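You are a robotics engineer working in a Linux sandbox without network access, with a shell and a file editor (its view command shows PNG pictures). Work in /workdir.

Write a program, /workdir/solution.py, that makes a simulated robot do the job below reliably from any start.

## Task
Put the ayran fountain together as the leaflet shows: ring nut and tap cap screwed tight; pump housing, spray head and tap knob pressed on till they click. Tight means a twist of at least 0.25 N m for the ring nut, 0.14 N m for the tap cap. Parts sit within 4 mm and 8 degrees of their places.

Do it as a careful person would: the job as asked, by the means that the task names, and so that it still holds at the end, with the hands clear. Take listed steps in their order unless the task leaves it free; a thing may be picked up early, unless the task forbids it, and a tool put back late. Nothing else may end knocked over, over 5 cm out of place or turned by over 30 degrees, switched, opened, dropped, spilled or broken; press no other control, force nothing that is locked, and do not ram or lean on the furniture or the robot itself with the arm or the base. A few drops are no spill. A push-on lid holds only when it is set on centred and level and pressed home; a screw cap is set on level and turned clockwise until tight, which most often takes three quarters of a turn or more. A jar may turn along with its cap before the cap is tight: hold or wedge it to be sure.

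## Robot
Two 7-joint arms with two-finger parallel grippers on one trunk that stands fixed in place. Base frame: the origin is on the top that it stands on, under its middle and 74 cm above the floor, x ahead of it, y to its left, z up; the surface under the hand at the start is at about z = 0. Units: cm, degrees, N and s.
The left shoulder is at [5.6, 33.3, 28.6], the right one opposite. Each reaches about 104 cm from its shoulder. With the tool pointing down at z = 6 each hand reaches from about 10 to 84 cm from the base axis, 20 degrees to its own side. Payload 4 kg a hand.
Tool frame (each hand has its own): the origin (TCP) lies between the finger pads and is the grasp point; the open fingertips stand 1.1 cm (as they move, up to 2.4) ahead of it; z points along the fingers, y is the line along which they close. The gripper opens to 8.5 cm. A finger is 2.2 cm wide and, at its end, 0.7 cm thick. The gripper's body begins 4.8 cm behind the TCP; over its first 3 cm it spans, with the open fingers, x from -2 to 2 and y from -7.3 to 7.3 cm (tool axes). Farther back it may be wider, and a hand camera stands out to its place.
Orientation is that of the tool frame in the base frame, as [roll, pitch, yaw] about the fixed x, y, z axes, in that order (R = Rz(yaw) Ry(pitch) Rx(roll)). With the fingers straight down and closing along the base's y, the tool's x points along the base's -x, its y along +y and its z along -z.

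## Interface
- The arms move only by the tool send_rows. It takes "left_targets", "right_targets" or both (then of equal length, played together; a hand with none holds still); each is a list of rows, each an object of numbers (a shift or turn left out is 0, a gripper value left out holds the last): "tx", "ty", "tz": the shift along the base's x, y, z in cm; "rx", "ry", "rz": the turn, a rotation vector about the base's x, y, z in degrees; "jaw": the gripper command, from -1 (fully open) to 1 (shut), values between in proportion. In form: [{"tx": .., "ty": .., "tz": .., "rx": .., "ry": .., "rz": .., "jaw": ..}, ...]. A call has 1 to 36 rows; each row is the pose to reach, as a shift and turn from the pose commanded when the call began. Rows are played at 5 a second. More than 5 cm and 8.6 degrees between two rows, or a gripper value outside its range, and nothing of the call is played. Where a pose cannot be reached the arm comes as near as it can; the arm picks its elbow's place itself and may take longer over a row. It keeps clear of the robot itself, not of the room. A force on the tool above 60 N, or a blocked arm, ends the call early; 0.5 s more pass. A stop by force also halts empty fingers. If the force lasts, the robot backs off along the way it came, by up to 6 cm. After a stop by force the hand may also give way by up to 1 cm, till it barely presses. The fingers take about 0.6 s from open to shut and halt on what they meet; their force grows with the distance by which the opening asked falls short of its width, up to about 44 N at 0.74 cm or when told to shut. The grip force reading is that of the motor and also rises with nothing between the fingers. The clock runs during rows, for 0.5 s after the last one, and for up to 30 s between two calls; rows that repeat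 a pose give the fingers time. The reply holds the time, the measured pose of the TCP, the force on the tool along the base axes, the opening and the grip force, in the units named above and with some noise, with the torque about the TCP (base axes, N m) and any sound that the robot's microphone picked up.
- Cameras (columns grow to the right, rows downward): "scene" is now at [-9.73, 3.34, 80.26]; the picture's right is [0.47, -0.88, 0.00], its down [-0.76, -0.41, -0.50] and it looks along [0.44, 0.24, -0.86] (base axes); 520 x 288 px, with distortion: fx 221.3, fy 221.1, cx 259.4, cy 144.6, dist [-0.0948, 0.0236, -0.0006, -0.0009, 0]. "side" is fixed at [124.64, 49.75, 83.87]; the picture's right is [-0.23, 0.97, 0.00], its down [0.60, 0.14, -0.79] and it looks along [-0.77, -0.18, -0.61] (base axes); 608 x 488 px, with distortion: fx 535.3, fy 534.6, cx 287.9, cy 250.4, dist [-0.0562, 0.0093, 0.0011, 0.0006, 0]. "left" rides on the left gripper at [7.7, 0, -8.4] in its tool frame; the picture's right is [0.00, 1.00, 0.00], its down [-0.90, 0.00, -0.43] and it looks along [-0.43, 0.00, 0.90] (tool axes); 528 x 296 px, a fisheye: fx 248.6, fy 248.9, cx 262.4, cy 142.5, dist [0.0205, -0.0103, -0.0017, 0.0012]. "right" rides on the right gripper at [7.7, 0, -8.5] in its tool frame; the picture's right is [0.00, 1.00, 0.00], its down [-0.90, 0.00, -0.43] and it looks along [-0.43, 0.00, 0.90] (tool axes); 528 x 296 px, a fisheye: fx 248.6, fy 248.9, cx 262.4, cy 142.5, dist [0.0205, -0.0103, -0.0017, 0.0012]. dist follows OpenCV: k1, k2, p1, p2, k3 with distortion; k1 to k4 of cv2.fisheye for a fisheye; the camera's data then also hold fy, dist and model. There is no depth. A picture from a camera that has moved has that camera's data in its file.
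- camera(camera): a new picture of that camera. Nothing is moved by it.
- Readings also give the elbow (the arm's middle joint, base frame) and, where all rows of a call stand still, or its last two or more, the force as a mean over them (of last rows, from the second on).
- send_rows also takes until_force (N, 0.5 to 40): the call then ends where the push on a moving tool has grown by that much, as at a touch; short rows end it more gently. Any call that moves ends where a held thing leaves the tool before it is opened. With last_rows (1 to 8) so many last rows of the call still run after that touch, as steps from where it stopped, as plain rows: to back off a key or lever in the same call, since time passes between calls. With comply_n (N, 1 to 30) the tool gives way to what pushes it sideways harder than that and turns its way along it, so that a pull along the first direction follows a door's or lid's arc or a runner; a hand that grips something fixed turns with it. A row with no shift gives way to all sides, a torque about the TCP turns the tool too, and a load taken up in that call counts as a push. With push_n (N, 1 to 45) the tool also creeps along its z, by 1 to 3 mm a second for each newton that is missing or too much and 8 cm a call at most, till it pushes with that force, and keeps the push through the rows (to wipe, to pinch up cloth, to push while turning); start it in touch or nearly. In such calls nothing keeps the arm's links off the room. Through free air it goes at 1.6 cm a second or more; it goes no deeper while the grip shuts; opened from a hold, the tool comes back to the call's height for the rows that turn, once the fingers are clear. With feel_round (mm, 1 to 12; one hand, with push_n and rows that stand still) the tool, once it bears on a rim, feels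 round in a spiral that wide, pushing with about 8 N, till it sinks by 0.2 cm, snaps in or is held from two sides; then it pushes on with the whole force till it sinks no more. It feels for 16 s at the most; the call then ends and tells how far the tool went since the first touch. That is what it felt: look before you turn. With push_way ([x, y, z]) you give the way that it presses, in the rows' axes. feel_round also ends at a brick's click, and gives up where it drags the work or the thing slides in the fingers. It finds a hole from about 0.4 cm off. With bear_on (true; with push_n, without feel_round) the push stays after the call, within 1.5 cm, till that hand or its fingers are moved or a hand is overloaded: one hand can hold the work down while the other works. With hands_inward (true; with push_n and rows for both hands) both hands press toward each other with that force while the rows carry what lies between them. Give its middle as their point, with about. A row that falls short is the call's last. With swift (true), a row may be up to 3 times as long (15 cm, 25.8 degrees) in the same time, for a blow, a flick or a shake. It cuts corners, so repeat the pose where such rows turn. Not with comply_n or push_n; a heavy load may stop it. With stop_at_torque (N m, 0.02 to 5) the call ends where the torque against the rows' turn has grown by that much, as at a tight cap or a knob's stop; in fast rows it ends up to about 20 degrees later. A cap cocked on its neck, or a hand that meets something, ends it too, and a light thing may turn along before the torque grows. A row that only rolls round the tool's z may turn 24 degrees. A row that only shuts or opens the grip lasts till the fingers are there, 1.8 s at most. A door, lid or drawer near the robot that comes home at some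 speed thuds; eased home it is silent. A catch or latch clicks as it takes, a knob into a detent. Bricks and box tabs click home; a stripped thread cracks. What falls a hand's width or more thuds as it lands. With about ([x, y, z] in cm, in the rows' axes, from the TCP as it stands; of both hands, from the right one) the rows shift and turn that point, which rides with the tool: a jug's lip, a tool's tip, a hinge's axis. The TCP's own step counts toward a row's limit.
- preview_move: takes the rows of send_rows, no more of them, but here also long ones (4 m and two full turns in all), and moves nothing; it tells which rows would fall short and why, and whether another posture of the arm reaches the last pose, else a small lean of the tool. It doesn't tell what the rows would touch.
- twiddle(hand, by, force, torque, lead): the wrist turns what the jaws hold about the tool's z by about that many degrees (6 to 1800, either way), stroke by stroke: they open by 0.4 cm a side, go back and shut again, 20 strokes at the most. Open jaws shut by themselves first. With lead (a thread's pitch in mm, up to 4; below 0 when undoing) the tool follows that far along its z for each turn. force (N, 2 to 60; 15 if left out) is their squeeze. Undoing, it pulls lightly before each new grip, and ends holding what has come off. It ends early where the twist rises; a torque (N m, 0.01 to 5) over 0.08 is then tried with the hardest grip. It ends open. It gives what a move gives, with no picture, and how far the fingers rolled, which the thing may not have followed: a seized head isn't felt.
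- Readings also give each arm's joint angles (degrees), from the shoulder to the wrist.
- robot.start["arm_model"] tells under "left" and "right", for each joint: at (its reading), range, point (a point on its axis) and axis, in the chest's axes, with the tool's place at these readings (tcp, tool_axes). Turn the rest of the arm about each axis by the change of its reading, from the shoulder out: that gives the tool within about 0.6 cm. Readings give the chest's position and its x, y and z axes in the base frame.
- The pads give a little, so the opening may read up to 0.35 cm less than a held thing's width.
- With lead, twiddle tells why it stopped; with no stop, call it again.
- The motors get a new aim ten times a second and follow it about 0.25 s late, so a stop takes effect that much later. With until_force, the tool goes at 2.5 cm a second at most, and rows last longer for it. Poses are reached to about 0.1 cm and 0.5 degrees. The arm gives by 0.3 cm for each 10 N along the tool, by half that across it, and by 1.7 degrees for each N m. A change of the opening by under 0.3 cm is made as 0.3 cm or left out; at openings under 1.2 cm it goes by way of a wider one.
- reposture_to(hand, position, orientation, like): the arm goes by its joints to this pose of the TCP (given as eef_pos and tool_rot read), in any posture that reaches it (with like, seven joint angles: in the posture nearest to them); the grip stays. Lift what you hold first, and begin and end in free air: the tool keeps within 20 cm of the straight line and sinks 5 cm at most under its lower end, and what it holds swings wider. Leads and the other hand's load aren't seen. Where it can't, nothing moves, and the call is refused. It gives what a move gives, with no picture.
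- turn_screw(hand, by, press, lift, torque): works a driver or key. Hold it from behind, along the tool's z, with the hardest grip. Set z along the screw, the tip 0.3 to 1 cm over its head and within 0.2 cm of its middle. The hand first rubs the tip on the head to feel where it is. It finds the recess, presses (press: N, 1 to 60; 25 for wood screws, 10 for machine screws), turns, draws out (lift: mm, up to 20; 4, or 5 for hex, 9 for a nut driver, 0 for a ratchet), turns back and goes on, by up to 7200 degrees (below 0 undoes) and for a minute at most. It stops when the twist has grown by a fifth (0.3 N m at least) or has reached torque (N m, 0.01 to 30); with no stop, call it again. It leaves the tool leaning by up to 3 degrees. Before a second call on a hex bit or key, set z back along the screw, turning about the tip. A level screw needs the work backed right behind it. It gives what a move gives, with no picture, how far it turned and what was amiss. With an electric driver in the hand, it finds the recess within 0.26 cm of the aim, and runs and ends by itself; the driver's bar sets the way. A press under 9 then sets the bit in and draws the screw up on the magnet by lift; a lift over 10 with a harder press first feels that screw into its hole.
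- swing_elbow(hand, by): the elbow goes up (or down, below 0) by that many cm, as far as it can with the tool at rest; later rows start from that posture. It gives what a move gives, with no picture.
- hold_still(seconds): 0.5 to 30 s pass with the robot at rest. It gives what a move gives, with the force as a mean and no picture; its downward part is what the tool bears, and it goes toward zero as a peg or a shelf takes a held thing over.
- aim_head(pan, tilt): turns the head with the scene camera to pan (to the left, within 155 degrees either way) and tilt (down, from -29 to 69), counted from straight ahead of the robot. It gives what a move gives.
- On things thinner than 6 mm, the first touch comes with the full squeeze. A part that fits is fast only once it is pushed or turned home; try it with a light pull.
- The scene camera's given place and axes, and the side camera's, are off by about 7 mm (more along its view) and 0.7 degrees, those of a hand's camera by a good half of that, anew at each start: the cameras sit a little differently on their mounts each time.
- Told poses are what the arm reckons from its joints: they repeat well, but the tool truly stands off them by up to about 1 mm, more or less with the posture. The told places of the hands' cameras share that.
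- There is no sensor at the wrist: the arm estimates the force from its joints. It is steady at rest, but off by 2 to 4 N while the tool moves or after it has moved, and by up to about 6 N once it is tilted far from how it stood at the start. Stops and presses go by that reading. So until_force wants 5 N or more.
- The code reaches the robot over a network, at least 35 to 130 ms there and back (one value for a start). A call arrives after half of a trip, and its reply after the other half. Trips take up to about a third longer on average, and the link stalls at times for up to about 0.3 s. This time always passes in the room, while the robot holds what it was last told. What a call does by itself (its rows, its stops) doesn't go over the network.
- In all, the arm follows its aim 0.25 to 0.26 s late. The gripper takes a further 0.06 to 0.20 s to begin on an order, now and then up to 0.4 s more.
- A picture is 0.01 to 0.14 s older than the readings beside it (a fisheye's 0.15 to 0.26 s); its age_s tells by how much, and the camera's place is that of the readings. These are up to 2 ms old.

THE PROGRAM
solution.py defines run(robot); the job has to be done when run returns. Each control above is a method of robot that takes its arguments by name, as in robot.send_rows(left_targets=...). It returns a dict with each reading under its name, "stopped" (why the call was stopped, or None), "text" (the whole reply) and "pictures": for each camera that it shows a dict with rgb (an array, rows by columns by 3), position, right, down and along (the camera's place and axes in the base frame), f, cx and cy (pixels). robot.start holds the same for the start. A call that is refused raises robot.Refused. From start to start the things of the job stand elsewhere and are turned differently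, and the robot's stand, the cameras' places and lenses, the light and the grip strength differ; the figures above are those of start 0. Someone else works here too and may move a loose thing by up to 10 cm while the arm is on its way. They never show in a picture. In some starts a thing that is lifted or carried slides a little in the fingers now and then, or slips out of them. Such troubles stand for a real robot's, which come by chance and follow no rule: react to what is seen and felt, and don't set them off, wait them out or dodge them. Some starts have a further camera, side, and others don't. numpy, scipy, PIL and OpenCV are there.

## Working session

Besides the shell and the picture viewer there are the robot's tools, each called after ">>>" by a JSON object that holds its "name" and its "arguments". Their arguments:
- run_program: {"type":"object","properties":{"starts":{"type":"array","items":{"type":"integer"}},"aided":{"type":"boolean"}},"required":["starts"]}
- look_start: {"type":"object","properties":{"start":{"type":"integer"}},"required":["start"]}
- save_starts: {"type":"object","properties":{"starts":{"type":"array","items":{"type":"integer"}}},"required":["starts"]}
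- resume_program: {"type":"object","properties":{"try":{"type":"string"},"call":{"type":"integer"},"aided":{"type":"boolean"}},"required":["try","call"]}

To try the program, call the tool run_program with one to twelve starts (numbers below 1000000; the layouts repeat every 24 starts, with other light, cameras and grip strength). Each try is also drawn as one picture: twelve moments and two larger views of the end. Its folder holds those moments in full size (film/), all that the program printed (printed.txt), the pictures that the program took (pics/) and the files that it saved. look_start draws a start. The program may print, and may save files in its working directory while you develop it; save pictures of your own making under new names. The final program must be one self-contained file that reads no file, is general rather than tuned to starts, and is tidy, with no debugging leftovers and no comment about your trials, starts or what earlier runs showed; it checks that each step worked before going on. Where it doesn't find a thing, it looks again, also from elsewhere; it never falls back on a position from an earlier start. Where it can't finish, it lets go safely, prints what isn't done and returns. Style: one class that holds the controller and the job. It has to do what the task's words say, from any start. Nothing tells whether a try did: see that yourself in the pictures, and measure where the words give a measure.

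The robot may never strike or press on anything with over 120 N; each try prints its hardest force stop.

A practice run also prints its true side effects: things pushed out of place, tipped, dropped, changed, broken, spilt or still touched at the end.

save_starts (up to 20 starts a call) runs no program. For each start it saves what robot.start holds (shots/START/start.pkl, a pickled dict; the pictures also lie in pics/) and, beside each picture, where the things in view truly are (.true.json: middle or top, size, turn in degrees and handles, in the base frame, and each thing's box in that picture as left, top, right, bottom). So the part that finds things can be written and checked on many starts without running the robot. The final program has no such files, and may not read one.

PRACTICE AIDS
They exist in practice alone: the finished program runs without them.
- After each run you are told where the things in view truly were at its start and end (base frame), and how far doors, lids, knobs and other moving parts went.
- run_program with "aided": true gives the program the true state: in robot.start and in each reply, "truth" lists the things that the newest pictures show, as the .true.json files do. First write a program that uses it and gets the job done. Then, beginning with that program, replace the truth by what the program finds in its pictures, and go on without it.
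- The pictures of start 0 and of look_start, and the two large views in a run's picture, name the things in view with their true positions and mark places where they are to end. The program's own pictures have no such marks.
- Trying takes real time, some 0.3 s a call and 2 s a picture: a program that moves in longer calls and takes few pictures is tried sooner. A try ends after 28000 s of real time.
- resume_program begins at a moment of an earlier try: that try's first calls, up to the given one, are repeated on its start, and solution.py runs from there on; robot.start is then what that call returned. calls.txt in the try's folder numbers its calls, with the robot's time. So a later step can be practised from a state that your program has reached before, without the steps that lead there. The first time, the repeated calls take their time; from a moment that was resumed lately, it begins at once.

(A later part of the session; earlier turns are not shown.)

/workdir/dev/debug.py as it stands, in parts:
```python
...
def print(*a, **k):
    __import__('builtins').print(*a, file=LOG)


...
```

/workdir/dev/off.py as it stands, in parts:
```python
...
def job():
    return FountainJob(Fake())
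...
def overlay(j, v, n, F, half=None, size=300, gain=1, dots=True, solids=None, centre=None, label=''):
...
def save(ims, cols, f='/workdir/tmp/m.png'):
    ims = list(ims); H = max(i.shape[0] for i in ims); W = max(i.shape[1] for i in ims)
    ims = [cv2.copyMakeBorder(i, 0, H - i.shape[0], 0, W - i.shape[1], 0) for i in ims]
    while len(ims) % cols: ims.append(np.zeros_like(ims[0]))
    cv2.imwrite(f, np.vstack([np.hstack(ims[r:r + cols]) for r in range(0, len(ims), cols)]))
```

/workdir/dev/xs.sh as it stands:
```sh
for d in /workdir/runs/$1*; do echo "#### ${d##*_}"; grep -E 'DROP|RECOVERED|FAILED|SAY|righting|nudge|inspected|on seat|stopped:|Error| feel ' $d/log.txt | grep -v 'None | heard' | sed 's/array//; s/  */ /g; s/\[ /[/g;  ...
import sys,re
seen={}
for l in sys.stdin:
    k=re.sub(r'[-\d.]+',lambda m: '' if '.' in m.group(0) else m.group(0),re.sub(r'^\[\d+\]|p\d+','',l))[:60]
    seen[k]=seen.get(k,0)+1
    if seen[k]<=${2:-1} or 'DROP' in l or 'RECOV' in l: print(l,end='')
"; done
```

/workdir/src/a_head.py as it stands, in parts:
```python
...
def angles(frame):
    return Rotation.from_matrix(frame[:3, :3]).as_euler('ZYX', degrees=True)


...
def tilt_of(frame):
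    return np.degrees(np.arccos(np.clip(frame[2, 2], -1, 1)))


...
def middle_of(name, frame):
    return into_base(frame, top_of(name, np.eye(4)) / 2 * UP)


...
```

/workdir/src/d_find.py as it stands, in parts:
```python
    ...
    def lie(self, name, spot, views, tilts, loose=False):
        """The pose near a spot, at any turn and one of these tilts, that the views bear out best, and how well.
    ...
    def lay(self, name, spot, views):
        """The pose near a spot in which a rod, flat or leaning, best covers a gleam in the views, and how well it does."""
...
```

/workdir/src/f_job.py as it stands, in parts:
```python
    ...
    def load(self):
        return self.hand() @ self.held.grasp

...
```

```bash
cd /workdir && dev/xs.sh 062 2 | grep -vE "RECOVERED (tray|grid|gasket|basin|nut|impeller)|twiddle|changed by as much|DROP share|: dropped"
```

```text
#### start340
[176] send_rows stopped: stopped in row 4 (left hand): the held thing left the tool; the commanded pose is now the measured one | heard thud
[176] SAY nut: it slipped out of the fingers
[199] insp nut p65 s0.87 tilt 0 at [39.09 57.27 0 ] true [39.1, 57.2, 0.8] 0
[214] send_rows stopped: stopped in row 11 (left hand): the held thing left the tool; the commanded pose is now the measured one | heard thud
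[214] SAY nut: it slipped out of the fingers
FAILED fit nut (([37.1, 42.1, 0 ]), -33.0, 0)
[243] insp impeller p77 s0.86 tilt 0 at [39.07 65.17 -0 ] true [39.1, 65.1, 0.9] 0
RECOVERED housing (([40.5, 73.2, 8 ]), -3.0, 0)
DROP from [34.9 27.2 30.5]
DROP housing w (([38.9, 28 , 12.9]), -249.0, 123) rel [5.9 2.4 12.9]
[301] on seat housing [0.76 0.79 -1.83] 9 0.3
[318] insp housing p102 s0.00 tilt 125 at [51.25 24.91 0 ] true [38.9, 28.0, 17.2] 123
[327] insp housing p106 s0.00 tilt 106 at [51.97 30.07 0 ] true [38.9, 28.0, 17.2] 123
[365] insp housing p118 s0.82 tilt 123 at [38.89 28.1 0 ] true [38.9, 28.0, 17.2] 123
[365] righting housing 123 cost 50 least 0 None
[365] nudge housing 39.8 [39.1 30.6 19.5 524.3 3.5 -9.8 253.5]
[382] insp housing p124 s0.86 tilt 90 at [37.99 24.85 0 ] true [38.0, 24.8, 17.4] 90
[382] righting housing 90 cost 13.9 least 12.2 (20, 4.4, 20, ([10.6]), array([38., 27., 19., -77., -15., 0.]), array([41., 73., 6., -30., 55., -0.]))
[423] insp housing p133 s0.93 tilt 0 at [41.04 73.41 0 ] true [41.0, 73.3, 2.6] 0
RECOVERED housing (([41 , 73.3, 8 ]), -245.0, 0)
RECOVERED riser (([25.4, 43.5, 8.3]), -12.0, 0)
DROP from [26.7 47.4 22.5]
DROP riser w (([34.1, 44.6, -1 ]), -151.0, 94) rel [2.2 19.3 -1 ]
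[495] insp riser p154 s0.51 tilt 69 at [31.33 43.44 0 ] true [34.1, 44.6, 1.2] 94
[503] insp riser p158 s0.78 tilt 94 at [34.09 44.69 0 ] true [34.1, 44.6, 1.2] 94
[503] righting riser 94 cost 2.2 least 1.7 (0, 1.5, 5, ([1.1]), array([32., 44., 3., -158., -42., 0.]), array([42., 73., 3., -30., 52., -0.]))
[543] insp riser p167 s0.71 tilt 0 at [40.48 73.24 0 ] true [40.5, 73.2, 5.3] 0
RECOVERED riser (([40.5, 73.2, 8 ]), -86.0, 0)
RECOVERED dish (([28.3, 61.5, 8 ]), 17.0, 0)
DROP from [36.1 44.8 21.7]
DROP dish w (([35.9, 46 , -0.9]), -23.0, 17) rel [4.1 20.6 -0.9]
[613] insp dish p188 s0.85 tilt 17 at [35.9 46.04 0 ] true [35.9, 46.0, 2.6] 17
[613] righting dish 17 cost 0.3 least 0.3 (0, 2.4, 5, ([0.1]), array([36., 47., 5., -144., -8., 16.]), array([28., 62., 4., -120., -3., 0.]))
[650] insp dish p197 s0.86 tilt 0 at [28.28 61.64 0 ] true [28.3, 61.6, 1.7] 0
RECOVERED dish (([28.2, 61.5, 8 ]), 0.0, 0)
RECOVERED head (([27.7, 76.2, 7.9]), -13.0, 0)
DROP from [34 61.4 14.9]
DROP head w (([48.4, 74 , 0 ]), -246.0, 180) rel [18.6 47.6 0 ]
[725] insp head p218 s0.37 tilt 180 at [46.57 67.83 0 ] true [48.4, 74.0, 1.4] 180
[736] insp head p222 s0.83 tilt 180 at [48.37 74.05 0 ] true [48.4, 74.0, 1.4] 180
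[736] righting head 180 cost 6.8 least 6.4 (90, 1.5, 5, ([0.1]), array([48., 73., 3., -269., -40., -0.]), array([40., 74., 3., -240., 50., 0.]))
[780] insp head p231 s0.81 tilt 90 at [40.08 73.08 0 ] true [40.1, 73.1, 2.0] 90
[780] righting head 90 cost 1.0 least 0.5 (0, 1.5, 9, ([0.]), array([41., 72., 3., -240., -36., 0.]), array([41., 73., 2., -30., 54., -0.]))
[824] insp head p240 s0.91 tilt 0 at [40.17 73.63 0 ] true [40.2, 73.6, 1.4] 0
RECOVERED head (([40.1, 73.6, 7.9]), -41.0, 0)
[839] send_rows stopped: stopped in row 6 (left hand): the held thing left the tool; the commanded pose is now the measured one | heard None
[839] SAY head: it slipped out of the fingers
[864] righting head 180 cost 7.0 least 6.5 (90, 1.5, 5, ([0.]), array([40., 67., 3., -16., -40., 0.]), array([40., 74., 3., -240., 50., 0.]))
[879] SAY head: the left hand did not get where it was sent
FAILED fit head (([32.3, 106.4, 4 ]), -90.0, 130)
[911] insp piston p262 s0.94 tilt 0 at [26.11 47.34 0.5 ] true [26.1, 47.3, 4.6] 0
RECOVERED piston (([26.1, 47.3, 0.5]), -12.0, 0)
DROP from [50.8 40.5 17.8]
DROP piston w (([26.1, 47.3, 0.5]), -12.0, 0) rel [-5.6 22.6 0.5]
[954] insp piston p275 s0.57 tilt 90 at [51.96 40.07 0 ] true [26.1, 47.3, 4.6] 0
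[954] righting piston 90 cost 0.9 least 0.4 (0, 4.9, 5, ([0.]), array([51., 41., 3., -52., -40., 0.]), array([29., 75., 6., -30., 50., -0.]))
[963] SAY piston: the fingers did not close on it
[991] insp piston p282 s0.58 tilt 90 at [51.95 40.09 0 ] true [26.1, 47.3, 4.6] 0
[991] righting piston 90 cost 0.8 least 0.5 (0, 7.2, 5, ([0.]), array([49., 43., 3., -52., -40., 0.]), array([29., 75., 8., -30., 50., -0.]))
[1002] SAY piston: the fingers did not close on it
FAILED fit piston (([26.1, 47.3, 0.5]), -12.0, 0)
#### start341
[62] feel tray 1.8739023243890491
RECOVERED housing (([38.5, 71.3, 8 ]), -4.0, 0)
DROP from [39.6 51.5 20 ]
DROP housing w (([39.6, 51.7, 0 ]), -15.0, 0) rel [13.2 26.7 0 ]
[270] insp housing p81 s0.92 tilt 0 at [39.53 51.65 0 ] true [39.6, 51.7, 2.6] 0
RECOVERED housing (([39.6, 51.6, 8 ]), -15.0, 0)
RECOVERED riser (([29.5, 44.1, 8.5]), -11.0, 0)
DROP from [28.9 41.3 23.8]
DROP riser w (([35.8, 38.4, -0.9]), 1.0, 94) rel [10.1 13.2 -0.9]
[336] insp riser p102 s0.29 tilt 180 at [29.49 44.16 0 ] true [35.8, 38.4, 1.2] 94
[348] insp riser p106 s0.63 tilt 94 at [35.84 38.54 0 ] true [35.8, 38.4, 1.2] 94
[348] righting riser 94 cost 1.1 least 0.7 (0, 5.8, 5, ([0.1]), array([37., 39., 3., -170., -42., 0.]), array([36., -5., 7., -330., 52., -0.]))
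[398] insp riser p115 s0.73 tilt 0 at [34.41 -5.41 0 ] true [34.5, -5.4, 5.3] 0
[409] send_rows stopped: stopped in row 4 (left hand): the held thing left the tool; the commanded pose is now the measured one | heard None
[409] SAY riser: it slipped out of the fingers
[436] insp riser p126 s0.64 tilt 94 at [28.16 -7.26 0 ] true [25.7, -8.1, 1.2] 94
[436] righting riser 94 cost 0.5 least 0.3 (0, 9.4, 5, ([0.]), array([33., -6., 3., -164., -42., 0.]), array([36., -5., 10., -330., 52., -0.]))
[444] SAY riser: the fingers did not close on it
FAILED fit riser (([25.7, -8.1, -0.7]), -182.0, 94)
#### start343
[186] send_rows stopped: stopped in row 6 (left hand): the held thing left the tool; the commanded pose is now the measured one | heard thud
[186] SAY nut: it slipped out of the fingers
[211] insp nut p65 s0.83 tilt 0 at [43.62 52.04 0 ] true [43.6, 52.0, 0.8] 0
[267] feel impeller 18.50000639222704
[268] send_rows stopped: stopped in row 2 (left hand): it sank and bears again, or is held from two sides; the commanded pose is now the measured one 
RECOVERED housing (([38 , 70 , 6.3]), 0.0, 0)
DROP from [38.1 67 29.8]
DROP housing w (([37.5, 67.6, 0 ]), -7.0, 0) rel [19.2 38.2 0 ]
[315] insp housing p94 s0.91 tilt 0 at [37.52 67.56 0 ] true [37.5, 67.6, 2.6] 0
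RECOVERED housing (([37.6, 67.6, 8 ]), -7.0, 0)
RECOVERED riser (([29.2, 44.2, 8.5]), 25.0, 0)
DROP from [29.4 44.4 23.5]
DROP riser w (([22.1, 39.6, -1 ]), 33.0, 94) rel [0.5 12.3 -1 ]
[382] insp riser p115 s0.41 tilt 113 at [25.08 41.08 0 ] true [22.1, 39.6, 1.2] 94
[390] insp riser p119 s0.71 tilt 94 at [22.14 39.65 0 ] true [22.1, 39.6, 1.2] 94
[390] righting riser 94 cost 12.7 least 12.4 (94, 1.5, -20, ([4.3]), array([26., 42., 3., -149., -20., -0.]), array([37., 67., 3., -60., -20., -0.]))
[427] insp riser p128 s0.86 tilt 94 at [39.18 63.1 0 ] true [39.1, 63.2, 1.2] 94
[427] righting riser 94 cost 0.5 least 0.3 (0, 7.0, 5, ([0.]), array([41., 61., 3., -240., -42., 0.]), array([40., 69., 8., -30., 52., -0.]))
[475] insp riser p137 s0.65 tilt 0 at [37.68 70.27 0 ] true [37.6, 70.3, 5.3] 0
RECOVERED riser (([37.7, 70.2, 8 ]), -63.0, 0)
RECOVERED dish (([27.2, 61.7, 8 ]), -9.0, 0)
DROP from [27.2 61.6 30 ]
DROP dish w (([27.3, 61.6, 0 ]), -18.0, 0) rel [8.3 33.5 0 ]
[551] insp dish p158 s0.84 tilt 0 at [27.31 61.62 0 ] true [27.3, 61.6, 1.7] 0
RECOVERED dish (([27.3, 61.6, 8 ]), -18.0, 0)
[589] SAY head: it is not between the fingers
[607] insp head p174 s0.90 tilt 0 at [30.01 68.3 0 ] true [30.0, 68.3, 1.4] 0
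RECOVERED head (([30 , 68.2, 7.9]), -26.0, 0)
DROP from [31.9 62.8 18.6]
DROP head w (([39.6, 72.1, 0 ]), -17.0, 0) rel [21.8 42.4 0 ]
[646] insp head p187 s0.90 tilt 0 at [39.64 72.1 0 ] true [39.6, 72.1, 1.4] 0
RECOVERED head (([39.6, 72.1, 7.8]), -16.0, 0)
[666] feel head 29.669958116733177
[667] send_rows stopped: stopped in row 2 (left hand): it sank and bears again, or is held from two sides; the commanded pose is now the measured one 
RECOVERED piston (([26.9, 49.3, 8.5]), 26.0, 0)
DROP from [33.9 41.5 18.1]
DROP piston w (([38.8, 40.1, -0.1]), -227.0, 81) rel [17.1 10.7 -0.1]
[713] insp piston p208 s0.22 tilt 0 at [26.98 49.32 0.5 ] true [38.8, 40.1, 1.4] 81
[725] insp piston p212 s0.82 tilt 79 at [38.91 40.31 0 ] true [38.8, 40.1, 1.4] 81
[725] righting piston 79 cost 6.8 least 6.6 (90, 1.5, 5, ([0.2]), array([37., 43., 3., -50., -1., -15.]), array([37., 56., 3., -30., 10., 0.]))
[758] insp piston p221 s0.89 tilt 90 at [38.7 55.26 0 ] true [38.6, 55.2, 0.7] 90
[758] righting piston 90 cost 0.8 least 0.2 (0, 1.5, 5, ([0.]), array([37., 56., 3., -209., -40., 0.]), array([40., 69., 3., -30., 50., -0.]))
[803] insp piston p230 s0.93 tilt 0 at [38.2 70.13 0 ] true [38.1, 70.1, 4.1] 0
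RECOVERED piston (([38.1, 70.1, 8 ]), -18.0, 0)
RECOVERED cap (([50.9, 69.1, 8 ]), 24.0, 0)
DROP from [50.2 55.3 13.1]
DROP cap w (([49.5, 54.5, 0 ]), 1.0, 0) rel [29.5 23.7 0 ]
[869] insp cap p251 s0.96 tilt 0 at [49.53 54.52 0 ] true [49.5, 54.5, 0.8] 0
RECOVERED cap (([49.5, 54.5, 8 ]), 1.0, 0)
RECOVERED knob (([39.9, 80.9, 8 ]), 10.0, 0)
DROP from [41.7 47.4 18.5]
DROP knob w (([41.7, 44 , -0.3]), -89.0, 90) rel [20.5 14.3 -0.3]
[936] insp knob p272 s0.86 tilt 59 at [41.8 44.06 0 ] true [41.7, 44.0, 1.2] 90
[936] righting knob 59 cost 1.1 least 0.7 (0, 1.0, 9, ([0.1]), array([42., 43., 3., -264., -20., -0.]), array([31., 75., 3., -30., 38., -0.]))
[938] SAY knob: the fingers met something on their way to it
[959] insp knob p279 s0.86 tilt 60 at [41.81 44.06 0 ] true [41.7, 44.0, 1.2] 90
[959] righting knob 60 cost 1.3 least 0.9 (0, 1.0, 9, ([0.2]), array([42., 43., 3., -265., -21., -0.]), array([31., 75., 3., -30., 39., -0.]))
[961] SAY knob: the fingers met something on their way to it
FAILED fit knob (([41.7, 44 , -0.3]), -89.0, 90)
#### start344
[229] feel impeller 18.520041615155204
[230] send_rows stopped: stopped in row 2 (left hand): it sank and bears again, or is held from two sides; the commanded pose is now the measured one 
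RECOVERED housing (([35.7, 69.6, 8 ]), 4.0, 0)
DROP from [35.8 66.8 23.1]
DROP housing w (([29.2, 69.9, -0.2]), -12.0, 28) rel [-2.2 42.7 -0.2]
[282] insp housing p82 s0.95 tilt 27 at [29.17 69.94 0 ] true [29.2, 69.9, 3.6] 28
[282] righting housing 27 cost 0.2 least 0.2 (0, 4.4, 5, ([0.]), array([31., 70., 6., -146., -32., -16.]), array([36., 70., 6., -120., -8., 0.]))
[324] insp housing p91 s0.92 tilt 0 at [35.7 69.76 0 ] true [35.7, 69.7, 2.6] 0
[349] insp housing p98 s0.90 tilt 0 at [38.02 60.67 0 ] true [38.0, 60.6, 2.6] 0
RECOVERED housing (([38 , 60.6, 8 ]), 19.0, 0)
RECOVERED riser (([23.2, 44.8, 8.2]), -15.0, 0)
DROP from [26.1 43.7 23.1]
DROP riser w (([35.9, 41.5, -1 ]), -8.0, 94) rel [8 15.3 -1 ]
[425] insp riser p119 s0.35 tilt 94 at [16.72 46.08 0 ] true [35.9, 41.5, 1.2] 94
[435] insp riser p123 s0.77 tilt 94 at [36.01 41.51 0 ] true [35.9, 41.5, 1.2] 94
[435] righting riser 94 cost 0.8 least 0.5 (0, 9.4, 5, ([0.]), array([41., 41., 3., -190., -42., 0.]), array([37., 69., 10., -30., 52., -0.]))
[483] insp riser p132 s0.70 tilt 0 at [35.55 69.66 0 ] true [35.5, 69.6, 5.3] 0
RECOVERED riser (([35.6, 69.5, 8 ]), -243.0, 0)
RECOVERED dish (([26 , 58.5, 8 ]), -4.0, 0)
DROP from [26.8 56.1 18.3]
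DROP dish w (([26.9, 56 , 0 ]), -7.0, 0) rel [-2.7 28.6 0 ]
[555] insp dish p153 s0.87 tilt 0 at [26.93 56.1 -0 ] true [26.9, 56.0, 1.7] 0
RECOVERED dish (([26.9, 56 , 8 ]), -7.0, 0)
RECOVERED head (([24 , 69.8, 8 ]), -7.0, 0)
DROP from [30 48.4 20 ]
DROP head w (([41.2, 55.4, 0 ]), -30.0, 0) rel [11.5 29.8 0 ]
[624] insp head p174 s0.95 tilt 0 at [41.24 55.48 0 ] true [41.2, 55.4, 1.4] 0
RECOVERED head (([41.2, 55.4, 8.1]), -30.0, 0)
RECOVERED piston (([25.4, 49.8, 8.2]), -15.0, 0)
DROP from [29.4 49.8 17.4]
DROP piston w (([35.2, 52.2, -0.2]), 22.0, 90) rel [6 25.9 -0.2]
[687] insp piston p195 s0.59 tilt 90 at [31.1 50.55 0 ] true [35.2, 52.2, 0.7] 90
[687] righting piston 90 cost 6.9 least 6.7 (90, 1.5, 0, ([0.1]), array([33., 52., 3., -157., 0., -0.]), array([35., 65., 3., -60., 0., 0.]))
[726] insp piston p204 s0.90 tilt 90 at [33.81 66.31 0 ] true [33.8, 66.2, 0.7] 90
[726] righting piston 90 cost 0.5 least 0.2 (0, 7.2, 5, ([0.]), array([32., 70., 3., -59., -40., 0.]), array([37., 69., 8., -30., 50., -0.]))
[772] insp piston p213 s0.92 tilt 0 at [35.64 69.71 0 ] true [35.6, 69.6, 4.1] 0
RECOVERED piston (([35.5, 69.6, 8 ]), -269.0, 0)
RECOVERED cap (([49.3, 68.6, 8 ]), -5.0, 0)
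DROP from [49.3 41.7 18.6]
DROP cap w (([46.1, 45.4, 0 ]), -6.0, 0) rel [17.6 20.4 0 ]
[859] insp cap p234 s0.97 tilt 0 at [46.23 45.46 0 ] true [46.1, 45.4, 0.8] 0
RECOVERED cap (([46.2, 45.4, 8 ]), -5.0, 0)
[878] feel cap 20.050004187592226
[879] send_rows stopped: stopped in row 2 (left hand): it sank and bears again, or is held from two sides; the commanded pose is now the measured one 
RECOVERED knob (([37.2, 78.9, 8 ]), -32.0, 0)
DROP from [43.4 41.2 20.5]
DROP knob w (([42.8, 40.8, 0 ]), -54.0, 47) rel [14.9 15.5 0 ]
[937] insp knob p255 s1.00 tilt 47 at [42.84 40.81 0 ] true [42.8, 40.8, 1.7] 47
[937] righting knob 47 cost 0.7 least 0.4 (0, 1.0, 5, ([0.]), array([43., 41., 3., -160., -18., 12.]), array([36., 69., 3., -60., 29., -0.]))
[981] insp knob p264 s1.00 tilt 0 at [35.65 69.87 0 ] true [35.6, 69.8, 1.2] 0
RECOVERED knob (([35.7, 69.8, 8 ]), 49.0, 0)
[998] feel knob 22.920549397344665
```

```bash
cd /workdir && awk '/^\[864\]/{f=1} /^\[900\]/{f=0} f' runs/062_start340/log.txt | grep -vE "   cand|      lie" | cut -c1-230 | head -20; echo; awk '/^\[93[0-9]\]/{f=1} /^\[94[5-9]\]/{f=0} f' runs/062_start343/log.txt | cut -c1-260 | head -24; sed -n 934,940p runs/062_start343/calls.txt; python - <<'E'
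import pickle,cv2,numpy as np,glob
ims=[]
fs=[glob.glob(f'runs/062_start340/p{n}_*')[0] for n in (273,274,275)]+[glob.glob(f'runs/062_start343/p{n}_*')[0] for n in (270,271,272)]
for f in fs:
    p=pickle.load(open(f,'rb')); print(f,p['q'],p['tcp'],p['rpy']); ims.append(p['rgb'])
cv2.imwrite('tmp/v.png',cv2.cvtColor(np.hstack([np.vstack(ims[:3]),np.vstack(ims[3:])]),cv2.COLOR_RGB2BGR))
E
```

```text
[864] inspected head p252 support 0.78 tilt 180 at [40.63 66.77  0.  ] true [40.6, 66.7, 1.4] 180
[864] righting head 180 cost 7.0 least 6.5 (90, 1.5, 5, array([0.]), array([ 40.,  67.,   3., -16., -40.,   0.]), array([  40.,   74.,    3., -240.,   50.,    0.]))
[864] travel left [ 36.1  68.1   7.2 -16.3 -40.    0. ] cost 32 gap 2.7
[872] gripped head p253 w 3.96 stance [ 39.7  67.    2.6 -16.  -39.6  -0.1] belief [ 0.8  -0.02 -0.5 ] true [-0.87  0.03 -2.61] tilt 180 F [0.2, -1.7, -0.7]
[874] lifted head p254 w 3.96 stance [ 39.8  67.1   5.6 -16.1 -39.6  -0.1] belief [ 0.8  -0.02 -0.5 ] true [-0.93 -0.   -2.61] tilt 180 F [-1.1, -0.2, -2.3]
[876] travel left [  38.7   76.3    7.8 -239.7   50.4    0.3] cost 1454 gap 3.1
[879]   > left hand out of reach, approached as far as the arm can: row 4 (row 4: joint 4 at its end (1 is at the shoulder); short by 1.3 cm and 4.0 degrees)
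[879] SAY head: the left hand did not get where it was sent
FAILED fit head (array([ 32.3, 106.4,   4. ]), -90.0, 130)
[879] travel left [ 37.9  67.6   8.9 -16.  -39.6  -0.1] cost 76 gap 2.1
[885] hover head p255 w 3.96 stance [ 39.7  67.1   6.5 -16.  -39.2  -0.1] belief [ 0.8  -0.02 -0.5 ] true [-0.94 -0.   -2.61] tilt 179 to seat [-0.03  0.03 -2.8 ] to axis [ 7.39 41.61] F [-1.4, -1.4, -2.0]
[887] set head 2.72 true (array([40.7, 66.8,  0. ]), 46.0, 180)
[889] ==== piston t=1627.8
[889] travel left [  33.2   25.2   36.  -180.     0.     0. ] cost 62 gap 2.1
[896] sighted basin p256 sup 0.76 shift [-0.03  0.02] err [-0.07 -0.    0.  ] yaw 0.4
[896] travel left [ 26.   41.3  36.  -90.    0.    0. ] cost 13 gap 5.1
[898] travel left [  26.    53.3   36.  -270.     0.     0. ] cost 23 gap 10.1
[903] sighted block p258 sup 0.85 shift [ 0.   -0.02] err [-0.    0.06  0.  ] yaw -0.2
[903]    whiteness [0.        1.9999915]
[903] found block [25.5 44.6] err [-0.    0.06  0.  ] yaw -0.2

[930] travel left [  41.8   44.    10.4 -180.     0.     0. ] cost 12 gap 6.8
[932] travel left [  41.8   44.    10.4 -270.     0.     0. ] cost 12 gap 4.0
[936]       lie [(59, 1.3, 0.86, 61), (58, 1.3, 0.84, 59), (90, 1.2, 0.69, 50), (7, 1.4, 0.65, 40)]
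[936] inspected knob p272 support 0.86 tilt 59 at [41.8  44.06  0.  ] true [41.7, 44.0, 1.2] 90
[936] righting knob 59 cost 1.1 least 0.7 (0, 1.0, 9, array([0.1]), array([  42.,   43.,    3., -264.,  -20.,   -0.]), array([ 31.,  75.,   3., -30.,  38.,  -0.]))
[936] travel left [  42.1   41.2    8.5 -264.4  -20.2   -0. ] cost 14 gap 1.4
[938] SAY knob: the fingers met something on their way to it
[940] ==== knob t=1923.7
[940] travel left [  23.2   27.3   36.  -180.     0.     0. ] cost 34 gap 2.4
[942] sighted basin p273 sup 0.81 shift [0.05 0.01] err [ 0.07  0.07 -0.  ] yaw -0.2
[942] travel left [ 41.8  38.1  36.  -90.    0.    0. ] cost 16 gap 5.0
934 1909.9 s reposture_to
935 1911.1 s send_rows
936 1911.2 s camera
937 1918.4 s send_rows
938 1919.5 s send_rows
939 1921.0 s send_rows
940 1923.7 s send_rows
runs/062_start340/p273_piston.pkl [-9.0, 28.3, 1.3, 97.7, -1.2, 54.1, -79.2] [50.72, 40.55, 16.21] [-180.0, 0.3, 90.0]
runs/062_start340/p274_piston.pkl [-10.1, 28.2, -0.4, 98.1, -0.1, 53.3, 9.9] [50.77, 40.49, 16.14] [179.8, -0.4, -0.1]
runs/062_start340/p275_piston.pkl [-9.4, 28.5, 0.6, 97.6, -0.5, 54.1, 100.5] [50.76, 40.56, 16.11] [179.9, -0.1, -90.3]
runs/062_start343/p270_knob.pkl [-8.2, 26.1, 12.1, 116.8, -8.5, 38.1, -64.0] [41.83, 44.04, 10.48] [-179.8, 0.0, 89.9]
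runs/062_start343/p271_knob.pkl [-26.8, 26.7, -12.2, 116.6, 8.7, 37.3, 8.9] [41.8, 44.11, 10.44] [179.8, -0.3, 0.0]
runs/062_start343/p272_knob.pkl [-18.9, 26.0, -1.7, 117.0, 0.9, 36.9, 106.8] [41.73, 44.06, 10.39] [-179.8, -0.2, -90.1]
```

View /workdir/tmp/v.png

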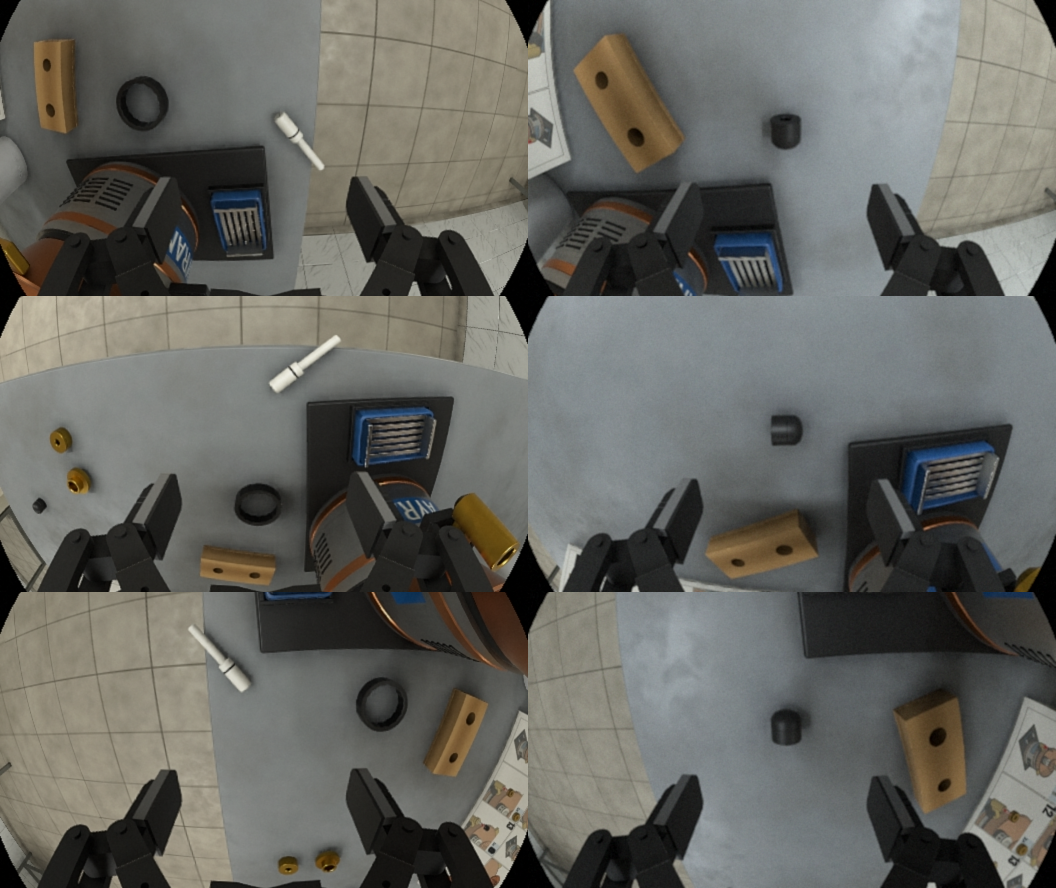

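```bash
cd /workdir && cat dev/off.py; python - <<'E'
import pickle,glob,numpy as np
last=None
for f in sorted(glob.glob('runs/062_start343/p*.pkl')):
    p=pickle.load(open(f,'rb')); t=p['truth'].get('ayran fountain')
    if t and (t['centre'],t['yaw'])!=last:
        last=(t['centre'],t['yaw']); print('  ',f.split('/')[-1],last,p['tcp'],p['rpy'])
E
grep -E "lie" runs/062_start340/log.txt | awk -F'[][]' '$2>=945 && $2<=991' | cut -c1-200 | tail -8;  ls runs/062_start343/film
```

```text
import sys, glob, pickle, time, importlib
import numpy as np, cv2
np.set_printoptions(suppress=True, linewidth=160)
import os
def build(extra=()):
    parts = ['a_head', 'b_class', 'c_vision', 'd_find', 'e_motion', 'f_job']
    src = ''
    for p in parts:
        f = f'/workdir/src/{p}.py'
        if os.path.exists(f): src += open(f).read()
    return src
exec(compile(build(), 'built', 'exec'))
NAMES = {'fountain': 'ayran fountain', 'tray': 'drip tray', 'grid': 'drip grid', 'gasket': 'basin gasket', 'basin': 'copper basin', 'impeller': 'impeller', 'riser': 'riser tube', 'dish': 'froth dish', 'piston': 'tap piston', 'nut': 'ring nut', 'housing': 'pump housing', 'head': 'spray head', 'cap': 'tap cap', 'knob': 'tap knob', 'block': 'drying block'}
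def true_pose(T, n):
    t = T.get(NAMES[n])
    if t is None: return None
    f = t['yaw'] - 90 if n != 'block' else t['yaw'] - 90
    c = np.array([*t['centre'][:2], t['foot_top_z'][0]]) - heading(f) * {'fountain': 4.5, 'basin': 2.7}.get(n, 0)
    return pose(c, f)
class Fake:
    start = {}
    class Refused(Exception): pass
def job():
    return FountainJob(Fake())
def mount_of(x):
    m = np.eye(4); m[:3, :3] = Rotation.from_rotvec(x[3:6], degrees=True).as_matrix(); m[:3, 3] = x[:3]; return m
def load(j, pat):
    o = []
    for f in sorted(glob.glob(f'/workdir/runs/{pat}*.pkl')):
        p = pickle.load(open(f, 'rb'))
        if 'tcp' not in p: continue
        H = pose(p['tcp'], *p['rpy'][::-1]) @ pose(pitch=180)
        if 'mount' in p: j.mount = p['mount']
        v = j.view_of(p, H, p['width']); v.d = p; v.rgb = p['rgb']; v.name = f.split('/')[-1][:-4]; v.run = f.split('/')[-2]; o.append(v)
    return o
def overlay(j, v, n, F, half=None, size=300, gain=1, dots=True, solids=None, centre=None, label=''):
    pts, px, nr = j.edges_in(v, n, F, solids)
    allp = j.project(v, into_base(F, outline(solids or SHAPES[n], into_frame(F, j.eye(v)), 0.3)[:, :3]))
    u = (allp.min(0) + allp.max(0)) / 2 if centre is None else j.project(v, into_base(F, centre))
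    half = half or (allp.max(0) - allp.min(0)).max() / 2 + 8
    sc = size / 2 / half; x0, y0 = u - half
    im = cv2.warpAffine(v.rgb[..., ::-1].copy(), np.array([[sc, 0, -x0 * sc], [0, sc, -y0 * sc]]), (size, size), flags=cv2.INTER_CUBIC)
    if gain != 1: im = (255 * (im / 255.) ** (1 / gain)).astype(np.uint8)
    if dots:
        for q in (px - [x0, y0]) * sc: cv2.circle(im, (int(round(q[0] * 4)), int(round(q[1] * 4))), 4, (0, 255, 0), -1, cv2.LINE_AA, 2)
    cv2.putText(im, label or v.name[1:].replace('_left', ''), (3, 11), 0, 0.38, (0, 255, 255), 1)
    return im
def save(ims, cols, f='/workdir/tmp/m.png'):
    ims = list(ims); H = max(i.shape[0] for i in ims); W = max(i.shape[1] for i in ims)
    ims = [cv2.copyMakeBorder(i, 0, H - i.shape[0], 0, W - i.shape[1], 0) for i in ims]
    while len(ims) % cols: ims.append(np.zeros_like(ims[0]))
    cv2.imwrite(f, np.vstack([np.hstack(ims[r:r + cols]) for r in range(0, len(ims), cols)]))
   p001_survey.pkl ([27.6, 27.9, 9.4], 97.0) [34.97, 76.03, 35.98] [-180.0, -0.1, 89.9]
   p273_knob.pkl ([27.7, 27.8, 9.4], 96.0) [23.18, 27.33, 35.96] [179.9, 0.1, -0.2]
[954]       lie [(0, 4.1, 0.24, -32)]
[954]       lie [(90, -142, 0.476, 0.38), (90, 38, 0.367, 0.16)]
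[991]       lie [(0, 4.1, 0.17, -46)]
[991]       lie [(90, -142, 0.482, 0.4), (90, 38, 0.234, 0.09)]
00_0s.png
01_51s.png
02_98s.png
03_157s.png
04_224s.png
05_363s.png
06_645s.png
07_943s.png
08_1104s.png
09_1362s.png
10_1596s.png
11_1971s.png
```

```bash
cd /workdir/dev && python - <<'E'
from off import *
j=job(); V=load(j,'062_start340/p27[345]'); p=V[0].d
j.things=dict(p['things']); j.table=p['table']; j.placed=p['placed']; j.hindmost=25
F,s=j.lay('piston',np.array([52,40,0.]),V); print(s, middle_of('piston',F), angles(F))
ims=[overlay(j,v,'piston',F) for v in V]
j=job(); V=load(j,'062_start343/p27[012]'); p=V[0].d
j.things=dict(p['things']); j.table=p['table']; j.placed=p['placed']; j.hindmost=25
F,s=j.lie('knob',np.array([41.8,44,0.]),V,{0,90,180,*range(20,180,20)},True); print(s, middle_of('knob',F), angles(F), tilt_of(F))
ims+=[overlay(j,v,'knob',F,gain=2) for v in V]
F,s=j.lie('knob',np.array([41.8,44,0.]),V,{90}); print(s, middle_of('knob',F), angles(F), tilt_of(F))
ims+=[overlay(j,v,'knob',F,gain=2) for v in V]
save(ims,3)
E
cd ..; sed -n 955,964p runs/062_start340/calls.txt; awk '/^\[95[4-9]\]|^\[96[0-3]\]/' runs/062_start340/log.txt | cut -c1-200
```

```text
0.5743207606720238 [51.97163209 40.0760087   0.7       ] [-142.20125374    0.           90.        ]
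0.858693615328825 [41.79738363 44.06151003  1.31572446] [ 7.14341627 -4.30069857 60.62518496] 60.715957228204275
0.728363616991138 [41.78300166 44.02138417  1.2       ] [ 0.73096568  0.         90.        ] 89.99999999999999
955 1741.6 s send_rows
956 1743.5 s send_rows
957 1746.0 s send_rows
958 1747.5 s swing_elbow
959 1749.5 s send_rows
960 1751.2 s send_rows
961 1754.2 s send_rows
962 1755.4 s send_rows
963 1757.2 s send_rows
964 1758.8 s send_rows
[954]       lie [(0, 4.1, 0.24, -32)]
[954]       lie [(90, -142, 0.476, 0.38), (90, 38, 0.367, 0.16)]
[954] inspected piston p275 support 0.57 tilt 90 at [51.96 40.07  0.  ] true [26.1, 47.3, 4.6] 0
[954] righting piston 90 cost 0.9 least 0.4 (0, 4.9, 5, array([0.]), array([ 51.,  41.,   3., -52., -40.,   0.]), array([ 29.,  75.,   6., -30.,  50.,  -0.]))
[954] travel left [ 48.5  44.5   7.3 -51.9 -40.    0. ] cost 30 gap 5.8
[958]   > left hand out of reach, approached as far as the arm can: row 1
[963] SAY piston: the fingers did not close on it
```

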